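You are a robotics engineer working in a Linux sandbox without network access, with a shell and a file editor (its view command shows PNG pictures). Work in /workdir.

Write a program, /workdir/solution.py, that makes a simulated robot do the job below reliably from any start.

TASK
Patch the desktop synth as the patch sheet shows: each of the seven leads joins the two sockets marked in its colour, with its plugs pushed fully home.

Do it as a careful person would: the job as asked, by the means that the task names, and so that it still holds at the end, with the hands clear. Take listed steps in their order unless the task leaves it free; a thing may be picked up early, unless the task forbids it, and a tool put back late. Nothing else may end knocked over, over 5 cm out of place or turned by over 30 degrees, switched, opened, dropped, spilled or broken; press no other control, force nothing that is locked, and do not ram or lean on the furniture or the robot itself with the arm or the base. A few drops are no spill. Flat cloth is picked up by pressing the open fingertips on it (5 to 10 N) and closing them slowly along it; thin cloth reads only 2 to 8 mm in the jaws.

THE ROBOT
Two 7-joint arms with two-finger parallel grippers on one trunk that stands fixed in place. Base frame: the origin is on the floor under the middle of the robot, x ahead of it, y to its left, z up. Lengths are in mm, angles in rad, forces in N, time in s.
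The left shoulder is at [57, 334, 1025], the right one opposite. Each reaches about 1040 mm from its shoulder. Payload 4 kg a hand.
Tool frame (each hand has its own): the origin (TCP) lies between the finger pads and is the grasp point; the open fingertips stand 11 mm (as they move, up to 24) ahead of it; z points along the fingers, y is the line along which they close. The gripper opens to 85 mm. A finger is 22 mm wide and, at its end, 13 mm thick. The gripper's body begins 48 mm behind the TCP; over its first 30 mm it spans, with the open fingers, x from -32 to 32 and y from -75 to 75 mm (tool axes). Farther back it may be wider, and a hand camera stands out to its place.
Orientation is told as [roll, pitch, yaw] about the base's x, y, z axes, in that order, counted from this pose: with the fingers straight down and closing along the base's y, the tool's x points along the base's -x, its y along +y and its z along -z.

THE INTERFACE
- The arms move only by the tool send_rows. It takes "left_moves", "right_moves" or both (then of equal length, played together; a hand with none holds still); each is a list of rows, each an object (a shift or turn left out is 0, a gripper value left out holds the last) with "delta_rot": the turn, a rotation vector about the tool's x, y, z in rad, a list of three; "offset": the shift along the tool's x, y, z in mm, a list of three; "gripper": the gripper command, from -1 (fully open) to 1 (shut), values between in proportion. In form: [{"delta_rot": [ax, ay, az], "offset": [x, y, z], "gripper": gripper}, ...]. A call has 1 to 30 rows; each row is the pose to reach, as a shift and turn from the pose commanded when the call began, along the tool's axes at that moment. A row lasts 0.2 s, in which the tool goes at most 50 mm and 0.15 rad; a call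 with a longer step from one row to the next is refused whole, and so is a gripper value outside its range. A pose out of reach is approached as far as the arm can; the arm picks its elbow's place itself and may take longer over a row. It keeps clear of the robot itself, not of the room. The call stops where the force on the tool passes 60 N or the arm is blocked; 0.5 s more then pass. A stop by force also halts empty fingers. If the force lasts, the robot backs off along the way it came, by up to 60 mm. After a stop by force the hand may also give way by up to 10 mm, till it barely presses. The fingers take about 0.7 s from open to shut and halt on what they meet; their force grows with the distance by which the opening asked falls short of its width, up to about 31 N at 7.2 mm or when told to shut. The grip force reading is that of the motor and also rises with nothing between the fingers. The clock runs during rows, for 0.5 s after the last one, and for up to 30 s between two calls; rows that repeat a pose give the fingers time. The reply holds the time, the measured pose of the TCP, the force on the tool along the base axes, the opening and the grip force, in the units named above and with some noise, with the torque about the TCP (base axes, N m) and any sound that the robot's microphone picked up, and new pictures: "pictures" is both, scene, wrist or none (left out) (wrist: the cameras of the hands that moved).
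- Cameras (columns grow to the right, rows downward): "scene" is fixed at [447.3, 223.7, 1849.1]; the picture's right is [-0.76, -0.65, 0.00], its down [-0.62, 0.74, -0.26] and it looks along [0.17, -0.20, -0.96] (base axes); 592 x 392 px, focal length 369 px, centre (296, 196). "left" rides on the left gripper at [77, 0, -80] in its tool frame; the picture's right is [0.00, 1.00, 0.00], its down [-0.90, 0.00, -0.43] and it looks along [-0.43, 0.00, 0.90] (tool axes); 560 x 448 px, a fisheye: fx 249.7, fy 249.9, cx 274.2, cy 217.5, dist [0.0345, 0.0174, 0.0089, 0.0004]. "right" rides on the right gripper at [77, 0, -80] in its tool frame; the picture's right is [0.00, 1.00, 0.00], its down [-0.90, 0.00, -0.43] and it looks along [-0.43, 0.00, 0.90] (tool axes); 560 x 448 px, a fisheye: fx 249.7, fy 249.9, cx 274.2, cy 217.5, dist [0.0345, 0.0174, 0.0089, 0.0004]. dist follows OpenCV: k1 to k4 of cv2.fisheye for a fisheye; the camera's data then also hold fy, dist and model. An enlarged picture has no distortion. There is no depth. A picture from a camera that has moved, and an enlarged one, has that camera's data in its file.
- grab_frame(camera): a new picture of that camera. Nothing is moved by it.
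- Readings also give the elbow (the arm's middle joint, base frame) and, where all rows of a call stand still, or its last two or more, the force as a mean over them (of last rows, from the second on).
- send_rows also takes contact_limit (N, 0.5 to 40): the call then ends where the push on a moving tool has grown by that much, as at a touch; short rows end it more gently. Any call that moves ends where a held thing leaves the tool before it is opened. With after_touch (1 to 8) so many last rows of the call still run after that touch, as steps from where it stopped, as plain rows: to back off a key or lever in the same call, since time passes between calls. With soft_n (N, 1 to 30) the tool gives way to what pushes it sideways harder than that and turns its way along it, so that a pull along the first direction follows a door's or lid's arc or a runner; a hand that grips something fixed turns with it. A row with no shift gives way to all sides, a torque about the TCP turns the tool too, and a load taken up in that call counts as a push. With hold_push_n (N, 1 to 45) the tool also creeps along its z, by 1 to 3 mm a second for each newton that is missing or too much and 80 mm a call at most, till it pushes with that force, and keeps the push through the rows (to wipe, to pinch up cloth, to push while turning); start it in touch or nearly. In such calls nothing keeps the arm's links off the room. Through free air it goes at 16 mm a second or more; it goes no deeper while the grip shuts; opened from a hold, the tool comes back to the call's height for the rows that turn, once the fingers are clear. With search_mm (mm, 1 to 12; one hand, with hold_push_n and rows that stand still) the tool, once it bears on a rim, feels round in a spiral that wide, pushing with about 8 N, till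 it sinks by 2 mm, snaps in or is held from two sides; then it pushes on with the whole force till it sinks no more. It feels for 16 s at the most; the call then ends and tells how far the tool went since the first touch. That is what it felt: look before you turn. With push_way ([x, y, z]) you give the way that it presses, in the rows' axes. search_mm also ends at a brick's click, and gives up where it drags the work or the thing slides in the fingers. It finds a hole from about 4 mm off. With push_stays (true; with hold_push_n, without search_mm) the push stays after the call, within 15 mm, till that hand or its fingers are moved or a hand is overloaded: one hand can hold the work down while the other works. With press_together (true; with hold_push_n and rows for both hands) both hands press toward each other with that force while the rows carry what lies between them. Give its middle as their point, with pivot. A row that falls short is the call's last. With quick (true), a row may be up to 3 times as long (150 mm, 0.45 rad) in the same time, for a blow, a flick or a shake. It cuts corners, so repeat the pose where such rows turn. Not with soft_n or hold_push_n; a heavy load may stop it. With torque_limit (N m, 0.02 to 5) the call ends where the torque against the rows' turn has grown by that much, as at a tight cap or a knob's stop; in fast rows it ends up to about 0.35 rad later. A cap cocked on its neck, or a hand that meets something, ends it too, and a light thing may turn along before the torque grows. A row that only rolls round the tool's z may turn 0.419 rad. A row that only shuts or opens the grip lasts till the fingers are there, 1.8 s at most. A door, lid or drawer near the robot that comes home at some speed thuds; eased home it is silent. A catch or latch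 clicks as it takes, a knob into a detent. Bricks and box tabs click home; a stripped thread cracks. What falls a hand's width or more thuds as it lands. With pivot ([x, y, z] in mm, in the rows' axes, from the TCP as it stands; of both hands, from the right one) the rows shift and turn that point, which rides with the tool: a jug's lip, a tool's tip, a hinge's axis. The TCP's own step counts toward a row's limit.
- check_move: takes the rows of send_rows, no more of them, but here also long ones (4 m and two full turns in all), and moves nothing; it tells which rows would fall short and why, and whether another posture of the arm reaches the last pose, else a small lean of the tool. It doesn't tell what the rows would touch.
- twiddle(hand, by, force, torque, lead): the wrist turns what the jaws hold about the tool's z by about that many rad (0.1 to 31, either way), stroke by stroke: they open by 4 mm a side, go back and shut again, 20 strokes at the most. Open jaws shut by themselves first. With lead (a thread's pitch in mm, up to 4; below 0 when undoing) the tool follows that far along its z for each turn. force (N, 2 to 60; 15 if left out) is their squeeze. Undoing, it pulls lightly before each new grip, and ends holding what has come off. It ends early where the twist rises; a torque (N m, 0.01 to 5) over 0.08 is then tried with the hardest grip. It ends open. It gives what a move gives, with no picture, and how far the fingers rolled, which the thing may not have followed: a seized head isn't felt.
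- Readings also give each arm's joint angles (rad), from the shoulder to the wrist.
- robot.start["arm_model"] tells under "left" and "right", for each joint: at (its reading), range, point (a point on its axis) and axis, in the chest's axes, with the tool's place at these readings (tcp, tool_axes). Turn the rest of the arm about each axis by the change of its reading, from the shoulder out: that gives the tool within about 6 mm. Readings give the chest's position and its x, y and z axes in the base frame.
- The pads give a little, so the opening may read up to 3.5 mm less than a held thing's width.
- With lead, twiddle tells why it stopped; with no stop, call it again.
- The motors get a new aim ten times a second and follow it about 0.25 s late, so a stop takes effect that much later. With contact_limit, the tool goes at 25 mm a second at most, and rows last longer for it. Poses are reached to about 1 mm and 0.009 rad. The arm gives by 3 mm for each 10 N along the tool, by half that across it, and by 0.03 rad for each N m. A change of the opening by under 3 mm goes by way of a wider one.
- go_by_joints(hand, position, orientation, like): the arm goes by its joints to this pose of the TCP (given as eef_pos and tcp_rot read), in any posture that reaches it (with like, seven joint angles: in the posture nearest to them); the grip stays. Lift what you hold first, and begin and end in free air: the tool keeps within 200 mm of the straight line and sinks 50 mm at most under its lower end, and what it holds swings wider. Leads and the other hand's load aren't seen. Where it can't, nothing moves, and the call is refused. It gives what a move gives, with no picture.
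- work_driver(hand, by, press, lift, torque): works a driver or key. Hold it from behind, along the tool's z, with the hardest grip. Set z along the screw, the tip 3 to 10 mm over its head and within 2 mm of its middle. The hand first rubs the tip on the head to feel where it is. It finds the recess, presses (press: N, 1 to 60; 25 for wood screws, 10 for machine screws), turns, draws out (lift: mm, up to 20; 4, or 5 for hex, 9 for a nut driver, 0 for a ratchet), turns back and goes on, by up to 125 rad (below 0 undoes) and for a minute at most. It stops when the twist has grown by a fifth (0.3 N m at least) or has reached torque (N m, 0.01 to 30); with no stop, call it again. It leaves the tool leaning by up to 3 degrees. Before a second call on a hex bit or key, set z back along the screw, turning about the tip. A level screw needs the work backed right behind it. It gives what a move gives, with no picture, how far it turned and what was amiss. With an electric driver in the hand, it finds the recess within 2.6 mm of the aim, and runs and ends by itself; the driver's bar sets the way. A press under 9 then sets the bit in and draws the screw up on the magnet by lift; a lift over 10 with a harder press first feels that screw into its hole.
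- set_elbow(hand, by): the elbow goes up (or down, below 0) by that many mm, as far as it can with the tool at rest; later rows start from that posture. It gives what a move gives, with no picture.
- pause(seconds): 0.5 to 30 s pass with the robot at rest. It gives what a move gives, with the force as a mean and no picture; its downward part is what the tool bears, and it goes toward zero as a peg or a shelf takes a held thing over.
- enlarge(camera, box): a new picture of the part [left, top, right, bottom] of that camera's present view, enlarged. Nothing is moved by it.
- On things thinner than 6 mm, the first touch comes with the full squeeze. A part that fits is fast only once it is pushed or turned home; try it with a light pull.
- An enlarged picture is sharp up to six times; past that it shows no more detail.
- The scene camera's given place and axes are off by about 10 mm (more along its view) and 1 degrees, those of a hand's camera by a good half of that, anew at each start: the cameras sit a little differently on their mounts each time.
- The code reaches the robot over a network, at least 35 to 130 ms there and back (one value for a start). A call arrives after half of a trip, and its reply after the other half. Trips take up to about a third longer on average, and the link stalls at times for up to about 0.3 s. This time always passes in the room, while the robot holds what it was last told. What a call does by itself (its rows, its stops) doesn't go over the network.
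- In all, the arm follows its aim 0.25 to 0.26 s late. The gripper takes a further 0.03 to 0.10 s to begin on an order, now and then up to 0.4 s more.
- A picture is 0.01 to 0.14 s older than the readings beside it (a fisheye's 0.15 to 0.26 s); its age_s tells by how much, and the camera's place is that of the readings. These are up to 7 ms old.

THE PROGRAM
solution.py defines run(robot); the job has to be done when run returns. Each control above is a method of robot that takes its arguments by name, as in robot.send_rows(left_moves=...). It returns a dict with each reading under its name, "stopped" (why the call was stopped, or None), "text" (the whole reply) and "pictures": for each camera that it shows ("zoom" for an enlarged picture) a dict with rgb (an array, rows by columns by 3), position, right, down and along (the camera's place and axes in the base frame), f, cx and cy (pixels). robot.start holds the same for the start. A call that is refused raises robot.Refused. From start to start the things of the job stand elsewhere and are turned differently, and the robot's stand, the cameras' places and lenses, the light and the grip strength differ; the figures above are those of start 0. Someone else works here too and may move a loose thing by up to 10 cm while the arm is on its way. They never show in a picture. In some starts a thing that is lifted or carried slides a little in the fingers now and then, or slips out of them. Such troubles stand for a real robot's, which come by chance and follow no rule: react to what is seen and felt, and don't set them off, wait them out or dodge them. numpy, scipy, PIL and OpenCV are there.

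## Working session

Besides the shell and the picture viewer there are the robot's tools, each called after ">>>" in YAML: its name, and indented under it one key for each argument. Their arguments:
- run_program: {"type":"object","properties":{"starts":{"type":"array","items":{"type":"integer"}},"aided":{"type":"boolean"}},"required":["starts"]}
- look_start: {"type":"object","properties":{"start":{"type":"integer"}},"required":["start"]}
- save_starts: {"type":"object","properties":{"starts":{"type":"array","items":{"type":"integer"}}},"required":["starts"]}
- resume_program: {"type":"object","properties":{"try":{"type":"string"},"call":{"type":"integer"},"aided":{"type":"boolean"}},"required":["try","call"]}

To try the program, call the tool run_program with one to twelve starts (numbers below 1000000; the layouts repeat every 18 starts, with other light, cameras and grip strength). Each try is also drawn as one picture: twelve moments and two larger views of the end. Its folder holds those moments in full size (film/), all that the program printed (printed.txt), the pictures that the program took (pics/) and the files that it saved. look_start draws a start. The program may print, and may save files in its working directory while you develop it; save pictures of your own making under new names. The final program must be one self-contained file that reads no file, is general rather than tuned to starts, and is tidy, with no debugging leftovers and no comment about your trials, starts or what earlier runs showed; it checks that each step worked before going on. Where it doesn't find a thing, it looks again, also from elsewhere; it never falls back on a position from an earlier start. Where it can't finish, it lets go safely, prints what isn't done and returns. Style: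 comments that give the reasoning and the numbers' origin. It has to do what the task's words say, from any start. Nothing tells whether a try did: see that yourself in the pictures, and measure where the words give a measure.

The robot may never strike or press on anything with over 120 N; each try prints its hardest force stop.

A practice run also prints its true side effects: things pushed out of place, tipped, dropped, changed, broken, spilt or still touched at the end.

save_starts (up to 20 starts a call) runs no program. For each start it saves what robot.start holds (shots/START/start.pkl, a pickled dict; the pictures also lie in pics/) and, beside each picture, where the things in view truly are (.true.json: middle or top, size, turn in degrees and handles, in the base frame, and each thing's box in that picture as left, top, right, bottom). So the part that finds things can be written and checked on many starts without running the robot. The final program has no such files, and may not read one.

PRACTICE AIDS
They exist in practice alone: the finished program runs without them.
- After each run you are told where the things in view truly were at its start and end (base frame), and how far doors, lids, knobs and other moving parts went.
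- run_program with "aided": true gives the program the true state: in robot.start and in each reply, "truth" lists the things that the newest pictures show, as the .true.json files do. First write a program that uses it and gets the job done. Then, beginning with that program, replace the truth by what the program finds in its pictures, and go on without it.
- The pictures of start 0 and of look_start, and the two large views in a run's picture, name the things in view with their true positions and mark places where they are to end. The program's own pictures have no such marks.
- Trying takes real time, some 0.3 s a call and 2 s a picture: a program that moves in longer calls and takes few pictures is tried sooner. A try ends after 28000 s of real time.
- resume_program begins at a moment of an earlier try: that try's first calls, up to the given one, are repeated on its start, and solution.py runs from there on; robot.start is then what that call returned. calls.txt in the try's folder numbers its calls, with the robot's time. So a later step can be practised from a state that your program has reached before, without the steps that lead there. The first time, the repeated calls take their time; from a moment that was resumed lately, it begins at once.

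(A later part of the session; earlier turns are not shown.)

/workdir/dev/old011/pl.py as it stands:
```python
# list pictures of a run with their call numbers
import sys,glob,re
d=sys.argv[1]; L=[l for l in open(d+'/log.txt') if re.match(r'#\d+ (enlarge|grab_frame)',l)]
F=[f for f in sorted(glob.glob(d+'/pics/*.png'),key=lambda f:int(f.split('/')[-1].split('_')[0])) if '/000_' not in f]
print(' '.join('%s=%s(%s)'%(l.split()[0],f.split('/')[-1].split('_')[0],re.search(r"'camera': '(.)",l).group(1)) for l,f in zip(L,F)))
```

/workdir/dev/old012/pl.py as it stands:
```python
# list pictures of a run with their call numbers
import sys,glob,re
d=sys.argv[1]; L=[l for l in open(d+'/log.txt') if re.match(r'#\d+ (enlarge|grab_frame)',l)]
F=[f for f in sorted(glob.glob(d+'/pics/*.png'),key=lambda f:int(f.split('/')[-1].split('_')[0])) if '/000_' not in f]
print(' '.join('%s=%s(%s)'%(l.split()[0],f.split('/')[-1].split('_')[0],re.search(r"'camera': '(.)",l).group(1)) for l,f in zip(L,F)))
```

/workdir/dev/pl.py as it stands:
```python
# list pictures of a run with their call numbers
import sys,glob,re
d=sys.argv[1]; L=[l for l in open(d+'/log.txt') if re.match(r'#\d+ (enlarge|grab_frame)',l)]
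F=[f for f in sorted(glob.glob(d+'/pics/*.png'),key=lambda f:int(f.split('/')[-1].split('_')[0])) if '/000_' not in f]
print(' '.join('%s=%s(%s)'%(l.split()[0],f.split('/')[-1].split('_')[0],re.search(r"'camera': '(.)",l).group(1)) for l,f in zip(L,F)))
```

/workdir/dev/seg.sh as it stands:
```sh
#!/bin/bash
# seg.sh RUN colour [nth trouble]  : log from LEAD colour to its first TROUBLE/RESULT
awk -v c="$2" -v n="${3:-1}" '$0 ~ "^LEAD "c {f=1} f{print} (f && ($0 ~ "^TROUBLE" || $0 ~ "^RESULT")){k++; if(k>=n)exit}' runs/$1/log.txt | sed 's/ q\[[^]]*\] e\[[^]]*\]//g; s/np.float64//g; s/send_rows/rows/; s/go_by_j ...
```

```bash
cd /workdir; for s in 142 128; do echo == $s; grep -E "^(X|TRIAL|refused|no entry|     |Trace|  entered)" runs/015_start$s/log.txt | cut -c1-165; done
```

```text
== 142
  entered -1 0 [0.3, -0.6, 18.0] [-0.7, -2.8, 3.2]
TRIAL steps null right pitch 41
X in pos [-0.2, -0.6, 18.0] F [-2.4, -1.6, 3.2] T [-0.096, 0.102, -0.01] tilt [-0.001, -0.009, -1.0]   t 0
X step pos [-0.5, -0.5, 15.5] F [-2.1, -0.9, 2.4] T [-0.059, 0.068, -0.02] tilt [0.001, -0.008, -1.0]   t 181.7
X step pos [-0.6, -0.5, 13.3] F [0.1, -1.2, 3.3] T [-0.055, -0.03, 0.0] tilt [0.004, -0.008, -1.0]   t 182.7
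X step pos [-0.4, -0.4, 12.1] F [0.2, -1.3, 3.3] T [-0.054, -0.073, -0.02] tilt [0.004, -0.009, -1.0]   t 183.6
X step pos [-0.6, -0.7, 11.1] F [-2.8, -0.5, 5.9] T [-0.024, 0.063, 0.01] tilt [0.002, -0.006, -1.0]   t 184.6
X step pos [-0.7, -0.7, 10.9] F [-2.3, -1.6, 7.6] T [-0.044, 0.041, 0.02] tilt [0.005, -0.008, -1.0]   t 185.6
X step pos [-0.6, -0.6, 10.4] F [-2.1, 0.7, 8.9] T [0.015, -0.014, 0.06] tilt [0.009, -0.005, -1.0]   t 186.6
X step pos [-0.7, -0.7, 9.8] F [-1.0, -1.0, 10.7] T [-0.013, -0.029, -0.01] tilt [0.014, -0.009, -1.0]   t 187.5
X step pos [-0.5, -0.5, 6.3] F [0.4, 0.9, 9.0] T [0.069, -0.132, -0.02] tilt [0.014, -0.005, -1.0]   t 188.5
X step pos [-0.7, -0.6, 3.4] F [-0.4, -0.2, 9.5] T [0.025, -0.091, 0.0] tilt [0.012, -0.007, -1.0]   t 189.4
X step pos [-0.592, -0.575, 0.547] F [0.5, -0.3, 9.8] T [0.024, -0.077, -0.05] tilt [0.012, -0.007, -1.0] snap  t 190.4
X step pos [-0.66, -0.722, -0.653] F [-0.7, 0.9, 11.2] T [0.002, -0.042, 0.0] tilt [0.012, -0.008, -1.0]   t 191.4
X truth T[677, 188, 914]/1 T[690, 71, 803]/1
X out pos [-3.6, -1.8, 44.7] F [-0.356, 0.057, -0.4] T [0.022, -0.02, 0.03] tilt [0.0, -0.007, -1.0] pop  t 195.8
  entered -1 0 [-0.4, -0.0, 29.5] [-0.3, 0.6, 2.8]
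  entered -4 0 [-2.7, -3.0, 27.1] [-0.3, -0.1, -0.4]
  entered 2.5 0 [1.7, 1.3, 29.5] [-1.2, -0.3, 1.8]
  entered -7 0 [-3.4, -3.3, 18.4] [2.5, 0.4, 3.8]
TRIAL soft2 18 right pitch 41
X in pos [-4.7, -0.1, 18.4] F [2.1, -1.4, 3.8] T [-0.067, -0.102, -0.02] tilt [0.006, -0.006, -1.0]   t 0
X end pos [-4.0, -0.0, -0.3] F [0.82, 0.74, 0.7] T [-0.042, -0.002, 0.02] tilt [0.02, -0.007, -1.0] snap stopped in row 13 (right hand) t 214.8
     stopped in row 13 (right hand): the force on the tool changed by as much as was asked; the commanded pose now lies on the row's line, as far along as the tool g
X truth T[677, 188, 913]/1 T[687, 69, 803]/1
X out pos [-3.4, 0.1, 54.3] F [0.035, 0.921, -0.5] T [-0.02, -0.022, 0.03] tilt [0.02, -0.008, -1.0] pop  t 219.2
  entered -1 0 [-0.9, -1.7, 27.9] [-0.5, -1.0, 0.6]
  entered -4 0 [-2.5, -2.5, 18.6] [0.6, -2.4, 2.4]
TRIAL plain 18 right pitch 41
X in pos [-3.6, -0.2, 18.6] F [-1.2, -2.2, 2.4] T [-0.107, 0.017, 0.0] tilt [0.0, -0.005, -1.0]   t 0
X end pos [-3.1, -0.3, -1.0] F [0.2, -2.5, -0.1] T [-0.031, -0.121, -0.02] tilt [0.005, -0.002, -1.0] snap stopped in row 13 (right hand) t 232.7
     stopped in row 13 (right hand): the force on the tool changed by as much as was asked; the commanded pose now lies on the row's line, as far along as the tool g
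X truth T[677, 188, 913]/1 T[688, 69, 803]/1
X out pos [-3.5, 0.4, 54.6] F [-0.141, -0.005, -0.3] T [-0.028, -0.001, -0.02] tilt [-0.003, -0.002, -1.0] pop  t 237.1
  entered -1 0 [-0.5, 0.0, 29.3] [0.3, -1.0, -0.1]
  entered -4 0 [-3.2, -3.1, 18.5] [-0.9, 0.4, 2.6]
TRIAL slant 18 right pitch 41
X in pos [-4.5, -0.1, 18.5] F [-0.4, 0.9, 2.6] T [-0.008, 0.035, 0.06] tilt [0.002, -0.005, -1.0]   t 0
X end pos [-3.8, -0.3, -0.4] F [1.2, 0.8, 19.2] T [0.047, -0.111, -0.02] tilt [0.028, -0.01, -1.0] snap  t 249.8
     heard: snap
X truth T[677, 188, 914]/1 T[687, 69, 803]/1
X out pos [-8.6, -0.5, 34.4] F [-0.78, 0.04, -0.5] T [0.023, -0.035, -0.01] tilt [0.002, -0.005, -1.0] pop  t 254.2
  entered -1 0 [-0.3, -1.0, 29.6] [-0.6, -0.6, 0.5]
  entered -4 0 [-2.7, -2.3, 29.6] [-1.0, -0.1, 1.4]
  entered 2.5 0 [2.0, 1.1, 29.5] [-0.2, -0.7, 0.8]
  entered -7 0 [-5.5, -3.6, 29.0] [-0.1, -1.0, 1.4]
  entered 5.5 0 [4.0, 2.8, 29.3] [-0.1, -0.3, 0.9]
  entered -1 3 [-1.7, 0.8, 29.3] [1.0, -0.5, 0.9]
  entered -1 -3 [0.9, -2.6, 29.4] [0.4, 0.5, 1.2]
  entered -10 0 [-7.9, -7.1, 18.2] [-2.6, -1.2, 2.5]
TRIAL soft1 18 off right pitch 41
X in pos [-10.7, 0.1, 18.2] F [-2.7, 0.9, 2.5] T [0.015, 0.163, 0.0] tilt [-0.003, 0.004, -1.0]   t 0
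X off pos [-9.1, -0.0, 18.0] F [-6.3, 1.3, 4.6] T [0.048, 0.228, 0.0] tilt [-0.007, 0.005, -1.0]   t 286.1
X end pos [-4.8, -0.2, 16.8] F [-2.0, 1.1, 0.0] T [-0.025, -0.086, 0.01] tilt [0.021, 0.001, -1.0]  stopped in row 9 (right hand): t 288.3
     stopped in row 9 (right hand): the force on the tool changed by as much as was asked; the commanded pose now lies on the row's line, as far along as the tool go
X truth T[677, 188, 914]/1 T[685, 67, 821]/8
X out pos [-2.9, -0.5, 54.7] F [-0.152, 0.277, -0.2] T [-0.02, -0.022, -0.02] tilt [0.021, -0.0, -1.0]   t 291.5
  entered -1 0 [-0.5, -1.1, 28.8] [-0.3, -0.5, 1.1]
  entered -4 0 [-2.9, -2.2, 19.6] [-4.2, -1.2, 4.1]
TRIAL plain 18 off right pitch 41
X in pos [-3.6, 0.4, 19.6] F [-3.9, 2.0, 4.1] T [-0.039, -0.263, -0.06] tilt [-0.001, -0.002, -1.0]   t 0
X off pos [-2.8, 0.2, 19.3] F [-5.5, 1.4, 5.3] T [0.134, 0.203, 0.03] tilt [-0.007, 0.002, -1.0]   t 301.2
X end pos [4.4, 0.2, 15.2] F [-2.9, 1.4, 1.6] T [0.074, -0.096, -0.04] tilt [0.026, 0.001, -1.0]  stopped in row 10 (right hand) t 303.9
     stopped in row 10 (right hand): the force on the tool changed by as much as was asked; the commanded pose now lies on the row's line, as far along as the tool g
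X truth T[677, 188, 914]/1 T[689, 71, 822]/19
X out pos [5.9, -0.3, 54.8] F [0.31, -0.696, 1.0] T [-0.015, 0.014, -0.01] tilt [0.025, -0.003, -1.0]   t 307.3
  entered -1 0 [-0.1, 0.5, 23.7] [0.0, 0.0, 0.9]
  entered -4 0 [-2.8, -3.3, 23.6] [0.8, 0.1, 0.8]
  entered 2.5 0 [3.3, 3.7, 18.6] [1.4, 2.8, 2.0]
TRIAL hold soft right pitch 41
X in pos [4.9, 0.5, 18.6] F [2.9, 1.1, 2.0] T [0.098, -0.159, -0.04] tilt [0.009, 0.005, -1.0]   t 0
X end pos [6.6, 0.3, 15.1] F [0.8, 2.2, 18.8] T [0.106, 0.011, 0.03] tilt [-0.003, 0.003, -1.0]   t 324.3
     chest axes: [[1.0, 0.0, 0.0005], [0.0, 1.0, 0.0], [-0.0005, 0.0, 1.0]]
X truth T[677, 188, 914]/1 T[691, 72, 823]/23
X out pos [1.6, 0.6, 34.4] F [-0.182, -0.785, -0.1] T [0.008, -0.021, 0.01] tilt [-0.033, 0.005, -0.999]   t 327.7
  entered -1 0 [0.9, 1.3, 18.4] [2.3, 1.3, 0.9]
TRIAL soft2 26 right pitch 41
X in pos [1.5, 0.4, 18.4] F [2.6, -0.6, 0.9] T [-0.008, -0.156, 0.04] tilt [0.005, -0.007, -1.0]   t 0
X off pos [1.2, 0.3, 18.3] F [4.7, 0.5, 0.8] T [0.014, -0.353, -0.01] tilt [0.013, -0.007, -1.0]   t 334.6
X end pos [0.4, 0.5, 15.1] F [-2.3, -0.6, -1.0] T [0.028, -0.162, -0.06] tilt [0.04, -0.01, -0.999]  stopped in row 12 (right hand) t 337.4
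     stopped in row 12 (right hand): the force on the tool changed by as much as was asked; the commanded pose now lies on the row's line, as far along as the tool g
X truth T[677, 188, 913]/1 T[686, 69, 822]/11
X out pos [1.5, 0.9, 54.6] F [0.084, -0.351, 0.2] T [0.036, -0.006, 0.02] tilt [0.039, -0.012, -0.999]   t 340.9
  entered -1 0 [-0.1, 0.7, 17.6] [1.7, 1.2, 2.0]
TRIAL steps right pitch 41
X in pos [0.4, 0.6, 17.6] F [2.1, -0.3, 2.0] T [0.034, -0.154, 0.02] tilt [0.0, -0.0, -1.0]   t 0
X step pos [0.1, 0.4, 17.1] F [1.3, 0.8, 4.5] T [0.054, -0.118, 0.01] tilt [0.002, -0.0, -1.0]   t 346.9
X step pos [0.1, 0.4, 16.6] F [0.1, 0.3, 5.4] T [0.037, -0.034, -0.02] tilt [0.0, -0.0, -1.0]   t 347.8
X step pos [0.2, 0.5, 15.7] F [-0.2, 0.9, 7.7] T [0.049, 0.023, 0.02] tilt [0.0, -0.0, -1.0]   t 348.8
X step pos [0.1, 0.5, 15.3] F [-1.6, 1.2, 9.5] T [0.05, -0.019, 0.0] tilt [0.004, -0.0, -1.0]   t 349.7
X step pos [0.3, 0.4, 15.2] F [-2.0, 2.0, 12.5] T [0.078, -0.004, 0.03] tilt [0.006, -0.0, -1.0]   t 350.7
X step pos [0.3, 0.3, 15.3] F [-3.1, 1.1, 15.5] T [0.084, 0.017, -0.02] tilt [0.009, -0.0, -1.0]   t 351.7
X step pos [0.4, 0.3, 15.3] F [-4.0, 1.6, 18.6] T [0.068, 0.059, -0.06] tilt [0.011, -0.0, -1.0]   t 352.6
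X step pos [0.5, 0.3, 15.1] F [-6.9, 1.7, 21.1] T [0.037, 0.143, -0.02] tilt [0.009, -0.0, -1.0]   t 353.6
X step pos [0.8, 0.3, 14.9] F [-5.5, 1.6, 23.3] T [0.158, 0.126, -0.01] tilt [0.012, -0.0, -1.0]   t 354.6
X step pos [1.8, 0.3, 14.4] F [-7.7, 1.3, 25.7] T [0.132, 0.055, 0.04] tilt [0.018, -0.002, -1.0]   t 355.5
X step pos [2.5, 0.3, 13.6] F [-5.5, 2.1, 26.7] T [0.098, 0.018, 0.02] tilt [0.021, -0.001, -1.0]   t 356.5
X step pos [3.8, 0.7, 12.5] F [-5.6, 1.8, 28.2] T [0.135, -0.002, -0.02] tilt [0.025, -0.0, -1.0]   t 357.5
X truth T[676, 188, 914]/1 T[688, 70, 822]/16
X out pos [-0.7, 0.1, 28.9] F [-0.198, -0.362, 0.0] T [-0.023, 0.035, -0.01] tilt [-0.007, 0.0, -1.0]   t 361.0
  entered -1 0 [-1.5, -0.3, 20.7] [1.1, 1.4, 3.2]
== 128
  entered -1 0 [-0.9, -0.4, 18.3] [-1.4, 1.6, 3.6]
TRIAL steps null right pitch 40
X in pos [-1.0, 0.2, 18.3] F [-0.1, 2.1, 3.6] T [0.023, -0.097, 0.01] tilt [0.005, 0.004, -1.0]   t 0
X step pos [-0.9, 0.0, 15.8] F [1.0, 0.2, 2.8] T [0.029, -0.168, 0.01] tilt [0.009, 0.002, -1.0]   t 173.9
X step pos [-0.7, 0.2, 13.9] F [2.4, -0.1, 2.8] T [-0.009, -0.136, 0.0] tilt [0.007, 0.002, -1.0]   t 174.9
X step pos [-0.6, 0.0, 11.8] F [-1.6, -0.5, 4.8] T [-0.005, 0.056, 0.0] tilt [0.002, 0.002, -1.0]   t 175.9
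X step pos [-0.7, 0.0, 11.4] F [-1.5, -0.2, 6.8] T [0.004, -0.042, -0.03] tilt [0.007, 0.002, -1.0]   t 176.9
X step pos [-0.7, 0.1, 10.6] F [-2.3, 0.6, 9.5] T [0.02, 0.087, 0.01] tilt [0.005, 0.004, -1.0]   t 177.9
X step pos [-0.9, 0.2, 10.1] F [-2.5, 0.4, 11.4] T [0.02, 0.009, 0.02] tilt [0.009, 0.002, -1.0]   t 178.9
X step pos [-0.8, 0.3, 7.2] F [1.2, -0.5, 9.0] T [-0.028, -0.081, 0.06] tilt [0.014, 0.002, -1.0]   t 179.9
X step pos [-0.6, 0.2, 4.4] F [0.6, -0.1, 9.8] T [-0.004, -0.114, 0.01] tilt [0.012, 0.002, -1.0]   t 180.9
X step pos [-0.7, 0.3, 2.7] F [1.1, 0.2, 9.8] T [-0.036, -0.074, 0.06] tilt [0.012, 0.002, -1.0]   t 181.9
X step pos [-0.364, 0.043, -0.016] F [-0.4, -0.8, 10.3] T [-0.023, -0.059, 0.01] tilt [0.011, 0.0, -1.0] snap  t 182.9
X step pos [-0.326, 0.043, -0.007] F [-1.5, -0.3, 12.5] T [-0.004, 0.042, -0.04] tilt [0.012, 0.0, -1.0]   t 183.9
X truth T[658, 132, 913]/0 T[672, 15, 803]/1
X out pos [-2.1, 1.1, 43.6] F [-0.154, -0.653, -0.3] T [0.006, 0.008, 0.01] tilt [-0.0, 0.002, -1.0] pop  t 188.4
  entered -1 0 [-0.7, -0.3, 17.7] [-1.4, -0.4, 2.6]
TRIAL soft2 18 right pitch 40
X in pos [-0.7, 0.2, 17.7] F [-1.3, 0.6, 2.6] T [0.024, 0.123, 0.01] tilt [-0.002, 0.004, -1.0]   t 0
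X end pos [1.0, 0.2, -1.7] F [0.371, 0.602, 0.0] T [0.041, -0.06, 0.0] tilt [0.019, 0.002, -1.0] snap stopped in row 12 (right hand) t 198.9
     stopped in row 12 (right hand): the force on the tool changed by as much as was asked; the commanded pose now lies on the row's line, as far along as the tool g
X truth T[658, 132, 912]/0 T[670, 14, 803]/0
X out pos [1.6, -0.7, 54.4] F [0.307, -0.256, -0.1] T [0.006, 0.008, -0.04] tilt [0.019, 0.0, -1.0] pop  t 203.4
  entered -1 0 [-3.4, -1.5, 28.2] [0.4, -0.5, 1.1]
  entered -4 0 [-0.7, 0.1, 19.2] [2.0, 1.4, 1.5]
TRIAL plain 18 right pitch 40
X in pos [-0.4, 0.5, 19.2] F [2.4, -0.2, 1.5] T [0.017, -0.183, 0.01] tilt [0.009, 0.002, -1.0]   t 0
X end pos [0.8, 0.5, -1.6] F [-0.218, 0.832, -0.4] T [0.031, -0.026, 0.02] tilt [0.023, 0.0, -1.0] snap stopped in row 13 (right hand) t 216.4
     stopped in row 13 (right hand): the force on the tool changed by as much as was asked; the commanded pose now lies on the row's line, as far along as the tool g
X truth T[658, 132, 912]/0 T[670, 14, 803]/0
X out pos [-0.1, 1.9, 55.2] F [0.128, -1.408, -0.4] T [0.015, -0.013, 0.03] tilt [0.021, 0.0, -1.0] pop  t 220.9
  entered -1 0 [-0.2, 0.6, 18.2] [-0.2, 0.1, 1.3]
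TRIAL slant 18 right pitch 40
X in pos [0.2, 0.5, 18.2] F [-0.09, 0.205, 1.3] T [-0.032, -0.038, 0.01] tilt [0.005, -0.0, -1.0]   t 0
X end pos [0.628, 0.516, -1.434] F [5.0, -1.4, 18.8] T [-0.017, -0.207, 0.01] tilt [0.03, -0.003, -1.0] snap  t 230.2
     heard: snap
X truth T[658, 132, 913]/0 T[670, 14, 803]/1
X out pos [-6.3, -0.2, 38.2] F [0.256, -0.474, -0.3] T [-0.019, 0.055, 0.0] tilt [0.002, -0.002, -1.0] pop  t 234.8
  entered -1 0 [-2.3, -1.0, 28.6] [-0.9, -0.7, 0.3]
  entered -4 0 [-3.6, -2.6, 28.3] [-0.5, -0.3, 0.7]
  entered 2.5 0 [1.3, 2.1, 28.5] [-0.2, -0.8, 1.1]
  entered -7 0 [-4.6, -2.9, 26.9] [-0.1, -0.2, -0.9]
  entered 5.5 0 [3.8, 2.0, 28.5] [-0.8, -0.4, 1.6]
  entered -1 3 [-2.3, 1.7, 28.7] [0.0, -1.2, 0.5]
  entered -1 -3 [1.5, -5.3, 28.5] [0.2, -0.5, 0.5]
  entered -10 0 [-5.9, -3.6, 19.2] [2.0, 2.3, 1.3]
TRIAL soft1 18 off right pitch 40
X in pos [-6.8, 1.0, 19.2] F [3.0, 0.5, 1.3] T [0.02, -0.225, 0.01] tilt [0.012, -0.005, -1.0]   t 0
X off pos [-6.9, 1.1, 17.0] F [-1.4, 0.3, 3.7] T [0.023, 0.059, 0.02] tilt [0.002, -0.004, -1.0]   t 271.6
X end pos [-6.6, 0.8, -1.7] F [-0.269, -0.166, -0.6] T [-0.014, -0.079, 0.02] tilt [0.021, 0.002, -1.0] snap stopped in row 12 (right hand) t 274.7
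     stopped in row 12 (right hand): the force on the tool changed by as much as was asked; the commanded pose now lies on the row's line, as far along as the tool g
X truth T[658, 132, 912]/1 T[664, 10, 803]/1
X out pos [-6.7, 1.1, 55.1] F [-0.333, -1.024, 0.8] T [-0.014, -0.001, 0.01] tilt [0.019, 0.001, -1.0] pop  t 279.3
  entered -1 0 [0.5, -1.0, 28.7] [0.1, -0.4, 0.1]
  entered -4 0 [-3.5, -2.9, 26.3] [0.0, 0.1, 0.1]
  entered 2.5 0 [2.1, 1.6, 28.4] [-0.6, -0.1, 1.1]
  entered -7 0 [-4.1, -2.4, 19.5] [2.1, 3.3, 1.1]
TRIAL plain 18 off right pitch 40
X in pos [-4.6, 0.8, 19.5] F [3.7, 1.2, 1.1] T [0.008, -0.241, 0.02] tilt [0.004, -0.004, -1.0]   t 0
X off pos [-4.5, 0.9, 19.1] F [-0.8, 1.2, 4.3] T [0.045, -0.024, -0.02] tilt [-0.001, -0.002, -1.0]   t 297.9
X end pos [-5.4, 0.9, 10.5] F [-1.485, 0.717, 1.2] T [0.045, -0.102, -0.02] tilt [-0.003, -0.002, -1.0]  stopped in row 9 (right hand): t 300.2
     stopped in row 9 (right hand): the force on the tool changed by as much as was asked; the commanded pose now lies on the row's line, as far along as the tool go
X truth T[658, 132, 913]/1 T[665, 11, 815]/2
X out pos [-4.8, 1.3, 54.0] F [-0.589, 0.231, -0.1] T [0.02, 0.009, 0.0] tilt [-0.001, -0.004, -1.0]   t 303.9
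  entered -1 0 [1.0, -1.0, 28.5] [-0.1, -0.5, 1.7]
  entered -4 0 [-2.3, -3.4, 28.0] [-1.4, -1.0, 1.7]
  entered 2.5 0 [2.3, -0.2, 28.4] [-0.1, 0.5, 0.8]
  entered -7 0 [-4.1, -2.7, 19.0] [-0.2, 1.0, 2.5]
TRIAL hold soft right pitch 40
X in pos [-4.9, 0.5, 19.0] F [0.5, 0.9, 2.5] T [0.058, -0.087, 0.0] tilt [0.002, 0.011, -1.0]   t 0
X end pos [-5.9, 0.8, -1.7] F [-3.8, 1.1, 18.2] T [0.047, -0.131, 0.03] tilt [0.019, 0.008, -1.0] snap  t 324.5
     heard: snap
X truth T[657, 132, 913]/1 T[664, 10, 803]/1
X out pos [-8.7, 0.8, 39.0] F [0.192, -0.551, 0.5] T [-0.001, 0.014, 0.0] tilt [-0.0, 0.002, -1.0] pop  t 328.9
  entered -1 0 [-1.7, -1.4, 28.7] [-0.8, 0.1, 1.0]
  entered -4 0 [-3.3, -2.7, 28.5] [0.1, -0.5, 1.5]
  entered 2.5 0 [1.8, 1.0, 28.5] [0.0, 0.1, 1.3]
  entered -7 0 [-5.3, -6.3, 28.1] [-1.6, -1.3, 1.4]
  entered 5.5 0 [4.5, 3.8, 28.4] [-0.8, 0.2, 0.2]
  entered -1 3 [-3.0, 1.4, 28.3] [-0.2, -0.6, 1.8]
  entered -1 -3 [0.4, -3.8, 28.4] [-0.1, 0.3, 1.5]
  entered -10 0 [-7.8, -5.6, 17.9] [0.1, -0.3, 1.2]
TRIAL soft2 26 right pitch 40
X in pos [-9.6, 0.7, 17.9] F [-0.115, -0.294, 1.2] T [0.029, -0.012, 0.01] tilt [0.004, -0.002, -1.0]   t 0
X off pos [-10.2, 1.1, 17.9] F [1.8, 0.3, -0.2] T [0.06, -0.193, 0.01] tilt [0.009, -0.0, -1.0]   t 363.3
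X end pos [-11.1, 1.0, -11.6] F [2.4, -0.9, 18.2] T [0.018, -0.197, -0.03] tilt [0.019, -0.0, -1.0] snap  t 366.9
     heard: snap
X truth T[657, 132, 913]/1 T[662, 8, 803]/0
X out pos [-15.5, 2.5, 39.8] F [0.064, -0.704, -0.4] T [0.008, -0.006, 0.01] tilt [-0.007, 0.0, -1.0] pop  t 372.2
  entered -1 0 [-0.7, -1.7, 29.0] [0.9, 1.0, 1.1]
  entered -4 0 [-2.4, -0.4, 29.3] [-0.6, -0.9, 1.1]
  entered 2.5 0 [2.9, 0.7, 29.2] [-0.4, -0.7, 1.1]
  entered -7 0 [-4.4, -4.9, 28.9] [-1.2, 0.2, 0.5]
  entered 5.5 0 [4.1, 3.6, 29.0] [-0.5, -0.4, 0.6]
  entered -1 3 [-0.9, 1.5, 28.9] [-0.2, -0.4, 1.2]
  entered -1 -3 [2.0, -4.0, 29.1] [-0.1, -0.6, 1.5]
  entered -10 0 [-7.6, -6.2, 29.0] [-1.6, -1.2, 1.7]
  entered 8.5 0 [6.7, 3.5, 29.2] [-0.9, -0.9, 1.1]
no entry
```

```bash
cd /workdir; for s in 133; do echo == $s; grep -E "^(X|TRIAL|refused|no entry|Trace|  in hand)" runs/015_start$s/log.txt | cut -c1-150; done; grep -E "in hand" runs/015_start142/log.txt | cut -c1-190; grep -m2 "soft_n" runs/015_start142/log.txt | cut -c1-900
```

```text
== 133
  in hand right [18.6, 0.0, 35.0] 41 -> [([0.194, -0.055, -0.074], 0.87), ([1.5, -2.5, -0.1], 0.81)] T[663, 194, 911]/1 T[676, 74, 914]/1
TRIAL steps null right pitch 41
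X in pos [-0.8, 0.5, 18.6] F [-1.3, 1.8, 2.8] T [0.104, 0.094, 0.03] tilt [-0.003, -0.002, -1.0]   t 0
X step pos [-0.8, 0.7, 15.9] F [-2.0, 0.5, 2.3] T [-0.001, 0.028, 0.02] tilt [-0.001, -0.003, -1.0]   t 194.1
X step pos [-0.8, 0.4, 13.9] F [-0.1, 0.6, 2.6] T [0.029, -0.014, 0.01] tilt [0.001, -0.004, -1.0]   t 195.0
X step pos [-0.8, 0.7, 12.1] F [-1.4, 1.5, 4.2] T [0.055, 0.072, -0.01] tilt [0.001, -0.002, -1.0]   t 196.0
X step pos [-1.1, 0.8, 11.5] F [-1.3, -0.5, 5.1] T [-0.05, 0.034, 0.02] tilt [0.004, -0.006, -1.0]   t 197.0
X step pos [-1.0, 0.6, 10.5] F [-2.2, 0.6, 8.9] T [0.055, 0.072, 0.01] tilt [0.006, -0.005, -1.0]   t 197.9
X step pos [-1.1, 0.6, 10.2] F [-0.9, 0.3, 9.5] T [0.028, 0.015, -0.01] tilt [0.009, -0.005, -1.0]   t 198.9
X step pos [-1.2, 0.6, 9.9] F [-1.1, 0.1, 13.4] T [-0.015, 0.028, -0.02] tilt [0.011, -0.008, -1.0]   t 199.9
X step pos [-0.9, 0.6, 6.6] F [-0.2, -1.3, 10.4] T [-0.007, -0.021, 0.0] tilt [0.011, -0.009, -1.0]   t 200.8
X step pos [-1.0, 0.5, 4.3] F [1.1, 0.3, 11.0] T [0.016, -0.07, 0.01] tilt [0.012, -0.007, -1.0]   t 201.8
X step pos [-1.1, 0.7, 1.5] F [0.4, -0.1, 10.0] T [0.05, -0.02, -0.03] tilt [0.011, -0.005, -1.0]   t 202.8
X step pos [-0.79, 0.735, -0.451] F [-0.0, 1.0, 11.5] T [0.021, 0.022, 0.02] tilt [0.011, -0.005, -1.0] snap  t 203.7
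X step pos [-0.853, 0.672, -0.432] F [0.5, -1.3, 12.6] T [-0.0, 0.014, 0.02] tilt [0.013, -0.007, -1.0]   t 204.7
X truth T[663, 194, 912]/1 T[674, 76, 803]/1
X out pos [-1.5, 1.4, 42.1] F [-0.698, -0.439, -0.5] T [0.021, -0.007, -0.02] tilt [-0.001, -0.004, -1.0] pop  t 209.2
  in hand right [18.6, -0.1, 35.2] 41 -> [([0.001, -0.095, -0.068], 0.69), ([1.3, -2.9, -0.1], 0.99)] T[664, 194, 911]/1 T[675, 75, 864]/1
TRIAL soft2 18 right pitch 41
X in pos [1.4, 0.4, 18.0] F [3.6, 0.1, 0.1] T [-0.017, -0.205, 0.0] tilt [0.0, -0.0, -1.0]   t 0
X end pos [1.8, 0.5, -1.7] F [1.29, -0.822, 0.6] T [0.02, 0.05, 0.01] tilt [0.002, 0.002, -1.0] snap stopped in row 13 (right hand) t 219.1
X truth T[664, 194, 911]/1 T[674, 76, 803]/1
X out pos [1.6, 0.4, 55.5] F [0.707, 0.015, -0.9] T [0.0, -0.014, 0.01] tilt [0.004, 0.002, -1.0] pop  t 223.6
  in hand right [17.3, -0.2, 38.1] 41 -> [([-0.021, -0.013, 0.012], 0.99), ([0.018, -0.2, 0.009], 0.99)] T[664, 194, 911]/1 T[673, 75, 864]/1
TRIAL plain 18 right pitch 41
X in pos [1.2, 0.4, 18.5] F [2.9, -0.4, 0.4] T [-0.1, -0.292, 0.0] tilt [0.009, 0.002, -1.0]   t 0
X end pos [1.6, 0.5, -1.3] F [2.4, -0.4, 1.4] T [0.02, 0.078, -0.01] tilt [0.018, 0.0, -1.0] snap stopped in row 13 (right hand) t 232.9
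X truth T[664, 194, 911]/1 T[674, 76, 803]/1
X out pos [2.5, 0.4, 54.1] F [-0.138, -0.144, -0.2] T [-0.014, -0.029, 0.02] tilt [0.018, 0.0, -1.0] pop  t 237.3
  in hand right [17.3, -0.1, 38.1] 41 -> [([-0.083, 0.013, -0.01], 0.92), ([-0.137, 0.564, 0.015], 1.0)] T[664, 194, 911]/1 T[673, 74, 866]/0
TRIAL slant 18 right pitch 41
X in pos [1.4, 0.3, 19.2] F [4.3, -1.1, 0.6] T [0.019, -0.254, -0.01] tilt [0.007, 0.002, -1.0]   t 0
X end pos [1.4, 0.5, 5.7] F [2.5, -0.4, -2.2] T [-0.015, 0.028, -0.02] tilt [0.025, -0.0, -1.0]  stopped in row 12 (right hand) t 246.5
X truth T[664, 194, 911]/1 T[674, 76, 810]/2
X out pos [1.0, -0.5, 57.7] F [1.137, -0.259, -0.4] T [0.022, -0.021, 0.0] tilt [0.027, -0.002, -1.0]   t 250.5
  in hand right [17.2, -0.2, 38.0] 41 -> [([-0.024, 0.007, -0.002], 0.92), ([-0.076, 0.475, 0.003], 1.0)] T[664, 194, 911]/1 T[672, 75, 865]/0
TRIAL soft1 18 off right pitch 41
X in pos [0.3, 0.8, 18.3] F [1.3, -1.1, 1.7] T [-0.09, -0.108, 0.01] tilt [0.008, -0.005, -1.0]   t 0
X off pos [0.8, 0.9, 17.1] F [-2.2, -0.5, 3.4] T [-0.01, 0.12, -0.03] tilt [-0.003, -0.004, -1.0]   t 257.5
X end pos [0.982, 0.893, -1.293] F [0.944, -1.183, -0.3] T [-0.014, -0.029, -0.04] tilt [0.013, -0.008, -1.0] snap stopped in row 12 (right hand) t 26
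X truth T[664, 194, 911]/1 T[673, 76, 803]/1
X out pos [1.1, -0.0, 55.2] F [0.43, -0.274, -0.3] T [-0.021, 0.007, -0.05] tilt [0.013, -0.008, -1.0] pop  t 265.2
  in hand right [17.2, -0.2, 38.0] 41 -> [([-0.077, 0.003, -0.004], 0.92), ([-0.157, 1.034, 0.011], 0.92)] T[664, 194, 911]/1 T[672, 75, 865]/0
TRIAL plain 18 off right pitch 41
X in pos [0.8, 0.6, 18.2] F [2.1, 0.5, 2.0] T [0.033, -0.211, 0.03] tilt [0.007, 0.004, -1.0]   t 0
X off pos [1.3, 0.5, 17.2] F [-1.3, 0.1, 2.5] T [0.105, 0.066, 0.0] tilt [0.0, 0.005, -1.0]   t 271.8
X end pos [1.2, 0.7, -1.5] F [0.574, -0.412, 0.6] T [-0.005, -0.078, -0.01] tilt [0.004, 0.004, -1.0] snap stopped in row 12 (right hand) t 275.0
X truth T[664, 194, 911]/1 T[673, 76, 803]/0
X out pos [2.8, -0.2, 53.1] F [-0.629, -0.367, 0.6] T [-0.0, 0.014, 0.03] tilt [0.002, 0.003, -1.0] pop  t 279.4
  in hand right [17.2, -0.2, 37.9] 41 -> [([-0.085, -0.008, 0.026], 0.91), ([-0.069, -0.093, 0.023], 0.91)] T[664, 194, 911]/1 T[674, 75, 864]/1
TRIAL hold soft right pitch 41
X in pos [0.8, 0.5, 21.3] F [4.3, 0.0, 0.6] T [0.02, -0.297, -0.02] tilt [0.011, 0.003, -1.0]   t 0
X end pos [1.203, 0.881, -1.423] F [-0.3, 0.6, 18.7] T [0.039, -0.176, 0.01] tilt [-0.003, 0.002, -1.0] snap  t 288.7
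X truth T[663, 194, 912]/1 T[673, 76, 803]/0
X out pos [-3.1, -0.2, 35.6] F [0.337, 0.785, -1.0] T [0.014, 0.0, 0.01] tilt [-0.029, 0.005, -1.0] pop  t 293.2
  in hand right [17.1, -0.1, 37.9] 41 -> [([0.003, -0.096, -0.09], 0.85), ([0.6, -2.3, -0.1], 1.0)] T[663, 194, 911]/1 T[673, 74, 864]/3
TRIAL soft2 26 right pitch 41
X in pos [-4.8, 1.3, 19.1] F [0.9, -1.3, 3.8] T [-0.027, -0.071, -0.03] tilt [0.004, 0.005, -1.0]   t 0
X off pos [-5.0, 1.3, 18.9] F [4.5, -0.8, 2.0] T [-0.058, -0.249, -0.03] tilt [0.011, 0.004, -1.0]   t 313.4
X end pos [-3.1, 1.4, -1.4] F [3.3, -0.8, 2.7] T [0.026, 0.1, 0.01] tilt [0.011, -0.0, -1.0] snap stopped in row 15 (right hand) t 317.3
X truth T[663, 194, 911]/1 T[670, 73, 803]/2
X out pos [-3.4, 1.5, 53.9] F [-0.49, -0.222, 0.0] T [0.042, 0.015, 0.01] tilt [0.013, -0.0, -1.0] pop  t 321.8
  in hand right [17.0, -0.2, 37.9] 41 -> [([0.074, -0.054, 0.019], 1.0), ([0.158, -0.354, 0.011], 1.0)] T[663, 194, 911]/1 T[674, 74, 863]/1
TRIAL steps right pitch 41
X in pos [-4.2, 1.2, 18.6] F [3.2, 1.3, 2.6] T [0.097, -0.231, 0.0] tilt [0.008, 0.009, -1.0]   t 0
X step pos [-4.4, 1.3, 17.6] F [2.7, 0.6, 3.6] T [0.025, -0.176, 0.0] tilt [0.008, 0.011, -1.0]   t 341.2
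X step pos [-4.5, 1.3, 17.0] F [2.9, 2.0, 5.7] T [0.124, -0.16, 0.01] tilt [0.011, 0.012, -1.0]   t 342.2
X step pos [-4.4, 1.3, 13.5] F [2.0, 1.5, 3.6] T [0.067, -0.175, 0.04] tilt [0.009, 0.011, -1.0]   t 343.2
X step pos [-4.2, 1.2, 11.2] F [1.8, 0.9, 6.5] T [0.065, -0.048, 0.0] tilt [0.008, 0.01, -1.0]   t 344.1
X step pos [-4.3, 1.2, 10.9] F [0.3, 1.3, 8.8] T [0.064, -0.02, 0.02] tilt [0.009, 0.008, -1.0]   t 345.1
X step pos [-4.3, 1.1, 10.3] F [1.3, 2.6, 11.8] T [0.105, 0.038, 0.05] tilt [0.011, 0.008, -1.0]   t 346.1
X step pos [-4.3, 1.3, 9.5] F [-1.1, 1.6, 12.1] T [0.048, 0.079, 0.04] tilt [0.011, 0.007, -1.0]   t 347.0
X step pos [-4.3, 1.3, 9.0] F [-1.9, 1.9, 14.8] T [0.048, 0.051, 0.05] tilt [0.013, 0.008, -1.0]   t 348.0
X step pos [-4.2, 1.4, 4.6] F [0.0, 1.1, 12.2] T [0.063, 0.037, 0.02] tilt [0.011, 0.006, -1.0]   t 349.0
X step pos [-4.2, 1.3, 1.8] F [-0.3, 2.0, 12.5] T [0.02, 0.078, 0.01] tilt [0.011, 0.007, -1.0]   t 349.9
X step pos [-4.2, 1.5, 0.5] F [0.9, 0.7, 13.0] T [0.027, 0.043, 0.0] tilt [0.013, 0.005, -1.0]   t 350.9
X step pos [-3.7, 1.3, -1.3] F [0.2, 1.6, 15.0] T [-0.08, 0.09, 0.01] tilt [0.013, 0.004, -1.0] snap  t 351.9
X step pos [-3.7, 1.3, -1.4] F [-1.8, 2.0, 17.8] T [0.041, 0.086, -0.03] tilt [0.015, 0.005, -1.0]   t 352.8
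X truth T[663, 194, 912]/1 T[669, 73, 803]/2
X out pos [-7.0, -0.2, 39.4] F [0.644, -0.34, -0.3] T [-0.021, -0.008, 0.0] tilt [-0.001, 0.002, -1.0] pop  t 357.4
  in hand right [17.1, -0.2, 38.0] 41 -> [([-0.119, -0.115, 0.01], 0.98), ([0.131, -0.768, -0.007], 0.98)] T[663, 194, 911]/1 T[674, 74, 865]/1
  in hand right [17.4, 0.0, 36.9] 41 -> [([0.191, -0.02, 0.056], 0.77), ([0.604, -0.658, 0.054], 0.84)] T[677, 188, 913]/1 T[690, 71, 913]/1
  in hand right [17.5, 0.1, 37.0] 41 -> [([-0.238, -0.076, -0.193], 0.66), ([0.6, -2.2, -0.2], 0.83)] T[677, 188, 913]/1 T[691, 72, 864]/1
  in hand right [17.3, -0.1, 36.9] 41 -> [([0.356, -0.077, 0.011], 0.8), ([0.467, -0.416, 0.003], 0.8)] T[677, 188, 913]/1 T[691, 71, 863]/0
  in hand right [17.5, -0.1, 37.2] 41 -> [([-0.394, -0.07, -0.158], 0.8), ([0.4, -2.2, -0.1], 0.81)] T[677, 188, 913]/1 T[691, 71, 864]/1
  in hand right [17.2, -0.3, 36.9] 41 -> [([-0.024, -0.078, 0.122], 0.59), ([0.633, -1.323, 0.113], 0.77)] T[677, 188, 913]/1 T[689, 72, 863]/0
  in hand right [17.1, -0.2, 37.0] 41 -> [([-0.396, -0.048, 0.247], 0.53), ([-0.293, -1.443, 0.214], 0.6)] T[677, 188, 913]/1 T[688, 71, 863]/8
  in hand right [16.8, 0.1, 36.7] 41 -> [([0.307, 0.006, -0.077], 0.7), ([-2.8, -2.9, -0.0], 0.59)] T[677, 188, 913]/1 T[686, 69, 866]/18
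  in hand right [17.0, 0.0, 36.9] 41 -> [([0.108, -0.007, 0.163], 0.51), ([-3.6, -1.1, 0.0], 0.64)] T[677, 188, 913]/1 T[687, 68, 868]/14
  in hand right [17.1, 0.2, 37.0] 41 -> [([0.236, 0.036, -0.044], 0.5), ([-3.8, -0.2, -0.1], 0.59)] T[677, 188, 913]/1 T[687, 68, 868]/13
  in hand right [17.2, 0.1, 37.2] 41 -> [([0.661, -0.001, -0.007], 0.52), ([-6.3, 0.5, -0.6], 0.6)] T[677, 188, 913]/1 T[687, 69, 869]/11
#107 send_rows t=214.8 {'contact_limit': 18, 'soft_n': 2} | r [679.3, 61.7, 832.8] F[0.1, 1.1, 0.7] w13.9 q[0.41, 0.87, -0.13, 1.54, -1.3, 0.09, -1.58] e[356, -205, 1295] heard: snap stopped in row 13 (right hand): the force on the tool changed by as much as was asked; the commanded pose now lies on the row's line, as far along as the tool got
#160 send_rows t=288.3 {'contact_limit': 18, 'soft_n': 1} | r [678.7, 60.8, 849.8] F[-2.2, -0.6, 0.0] w13.9 q[0.48, 0.84, -0.01, 1.54, -1.28, 0.17, -1.67] e[340, -186, 1303] stopped in row 9 (right hand): the force on the tool changed by as much as was asked; the commanded pose now lies on the row's line, as far along as the tool got
```

```bash
cd /workdir
dev/seg.sh 014_start142 blue 1 330 | tail -42; python dev/pl.py runs/014_start142 | tr ' ' '\n' | tail -16 | tr '\n' ' '
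```

```text
#551 rows t=1157.0  | l [740.6, 469.7, 961.4] F[0.0, 0.1, 1.0] w35.9
#552 joints t=1159.9  | l [716.4, 458.9, 884.1] F[0.7, -0.4, 1.7] w35.9
#554 rows t=1162.9  | l [716.7, 457.8, 786.7] F[0.5, -0.5, 0.3] w35.9
#555 rows t=1165.1 {'contact_limit': 8} | l [716.9, 458.2, 765.5] F[-0.4, 1.1, -0.1] w35.9
#556 rows t=1166.2  | l [716.8, 458.2, 765.2] F[0.6, -0.3, 0.4] w13.4
#557 rows t=1171.7 {'contact_limit': 5} | l [715.6, 460.0, 884.1] F[-0.8, -1.2, -0.4] w13.4
#558 rows t=1175.3  | l [581.4, 491.2, 1088.3] F[0.6, 0.1, -0.3] w13.8
#559 rows t=1180.1  | l [593.4, 85.9, 1160.5] F[-0.8, -0.3, -0.7] w13.8
#560 rows t=1181.4  | r [479.6, -244.1, 1059.9] F[1.0, -0.8, 0.2] w84.6
#561 joints t=1185.2  | r [683.0, -119.3, 1111.7] F[0.8, -0.1, 0.5] w84.6
  hanging right [([629.8, 6.9, 945.3], [0.035, -0.048, -0.998], 1.0, 0.74), ([605.3, 71.5, 1003.9], [0.294, -0.064, -0.954], 0.35, 0.31)] T[593, 88, 1139]/60 T[629, 7, 924]/6
  hanging right [([629.4, 5.7, 942.5], [0.041, 0.149, -0.988], 1.0, 0.89)] T[593, 88, 1139]/60 T[629, 7, 924]/6
#566 rows t=1191.4  | r [574.4, -65.8, 1037.9] F[0.4, -0.5, -0.7] w56.0
  hanging right [([631.0, 7.7, 940.3], [0.036, 0.091, -0.995], 1.0, 0.93), ([631.0, 7.7, 940.3], [0.036, 0.091, -0.995], 0.55, 0.93)] T[593, 88, 1139]/60 T[629, 7, 924]/6
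  stereo -3.0
#568 rows t=1195.2  | r [622.2, -2.8, 950.0] F[-0.7, 0.1, 0.9] w56.0
  hanging right [([633.3, 10.6, 942.7], [0.035, 0.098, -0.995], 1.0, 0.95), ([633.3, 10.6, 942.7], [0.035, 0.098, -0.995], 0.55, 0.95)] T[593, 88, 1139]/60 T[630, 8, 924]/5
  hanging right [([631.4, 9.2, 941.2], [0.028, 0.085, -0.996], 1.0, 0.98), ([631.4, 9.2, 941.2], [0.028, 0.085, -0.996], 0.55, 0.98)] T[593, 88, 1139]/60 T[630, 10, 923]/6
  moved [2.1, 0.6, -0.5] bow 5
#572 rows t=1201.1  | r [622.0, -2.8, 950.5] F[-0.8, 1.0, -1.0] w14.1
#573 rows t=1204.2  | l [601.6, 20.0, 968.9] F[0.6, 0.0, -0.2] w13.8 | r [597.0, -80.6, 1142.0] F[0.0, -0.1, -0.9] w14.1
#574 rows t=1205.6  | l [602.1, 20.5, 969.0] F[-0.1, -0.4, 0.2] w85.0
#575 rows t=1207.2  | l [583.3, 49.9, 1018.1] F[1.2, 0.0, 0.2] w85.0
#576 joints t=1210.0  | l [681.9, 119.1, 1112.5] F[-0.3, 0.2, -0.3] w84.9
  hanging left [([605.4, -17.2, 956.4], [-0.073, -0.118, -0.99], 1.0, 0.92), ([589.9, -195.4, 909.8], [0.394, -0.045, -0.918], 0.53, 0.27)] T[603, -22, 936]/4 T[596, -82, 1111]/24
  hanging left [([605.2, -18.5, 955.3], [-0.07, -0.097, -0.993], 1.0, 0.96), ([591.3, -175.1, 918.8], [0.36, -0.037, -0.932], 0.51, 0.28)] T[603, -22, 936]/4 T[596, -82, 1111]/24
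#581 rows t=1216.9  | l [551.7, 54.0, 1049.8] F[1.0, 0.0, -0.6] w55.7
  hanging left [([604.9, -19.2, 954.4], [-0.057, -0.035, -0.998], 1.0, 0.83), ([604.9, -19.2, 954.4], [-0.057, -0.035, -0.998], 0.55, 0.83)] T[603, -22, 936]/4 T[596, -82, 1111]/24
  stereo 0.5
#583 rows t=1220.4  | l [600.1, -13.7, 967.8] F[-0.2, 0.1, -0.1] w55.7
  hanging left [([615.6, -36.4, 950.3], [-0.068, 0.017, -0.998], 1.0, 0.77), ([614.0, -34.2, 947.4], [-0.064, 0.006, -0.998], 0.55, 0.74)] T[608, -32, 931]/4 T[596, -82, 1111]/24
  hanging left [([611.9, -33.6, 949.2], [-0.063, -0.013, -0.998], 1.0, 0.71), ([611.9, -33.6, 949.2], [-0.063, -0.013, -0.998], 0.55, 0.71)] T[609, -33, 931]/4 T[596, -82, 1111]/25
  hanging left [([612.2, -33.9, 949.2], [-0.062, -0.007, -0.998], 1.0, 0.76), ([612.2, -33.9, 949.2], [-0.062, -0.007, -0.998], 0.55, 0.76)] T[609, -33, 931]/4 T[596, -82, 1111]/25
  moved [13.8, -3.0, -4.9] bow 0
#589 rows t=1230.1  | l [599.9, -11.8, 961.9] F[-1.2, 0.4, 0.1] w55.7
  hanging left [([612.3, -32.5, 948.9], [-0.069, -0.005, -0.998], 1.0, 0.7), ([612.5, -32.8, 948.0], [-0.073, 0.001, -0.997], 0.55, 0.68)] T[608, -28, 931]/4 T[596, -82, 1111]/25
  hanging left [([613.7, -34.9, 947.8], [-0.073, 0.01, -0.997], 1.0, 0.96), ([611.0, -30.5, 950.0], [-0.069, 0.016, -0.997], 0.55, 0.61)] T[608, -30, 932]/4 T[596, -82, 1111]/25
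  hanging left [([611.2, -30.9, 949.7], [-0.063, -0.012, -0.998], 1.0, 0.76), ([611.2, -30.9, 949.7], [-0.062, -0.013, -0.998], 0.55, 0.76)] T[608, -30, 932]/4 T[596, -82, 1111]/25
  hanging left [([613.3, -34.7, 947.6], [-0.076, 0.013, -0.997], 1.0, 0.82), ([610.9, -30.5, 949.7], [-0.063, -0.012, -0.998], 0.55, 0.77)] T[608, -30, 932]/4 T[596, -82, 1111]/25
#597 rows t=1242.6  | l [599.7, -11.8, 962.0] F[0.1, 0.8, 0.2] w55.7
#598 rows t=1244.4  | l [573.4, 22.0, 1017.1] F[-0.2, 0.2, -0.3] w55.7
TROUBLE blue the dangling blue plug does not keep still t 1244.4
#563=617(r) #565=619(r) #567=621(r) #569=623(r) #571=625(r) #578=632(l) #580=634(l) #582=637(l) #584=639(l) #586=641(l) #588=643(l) #590=645(l) #592=647(l) #594=649(l) #596=651(l) #599=654(s) 
```

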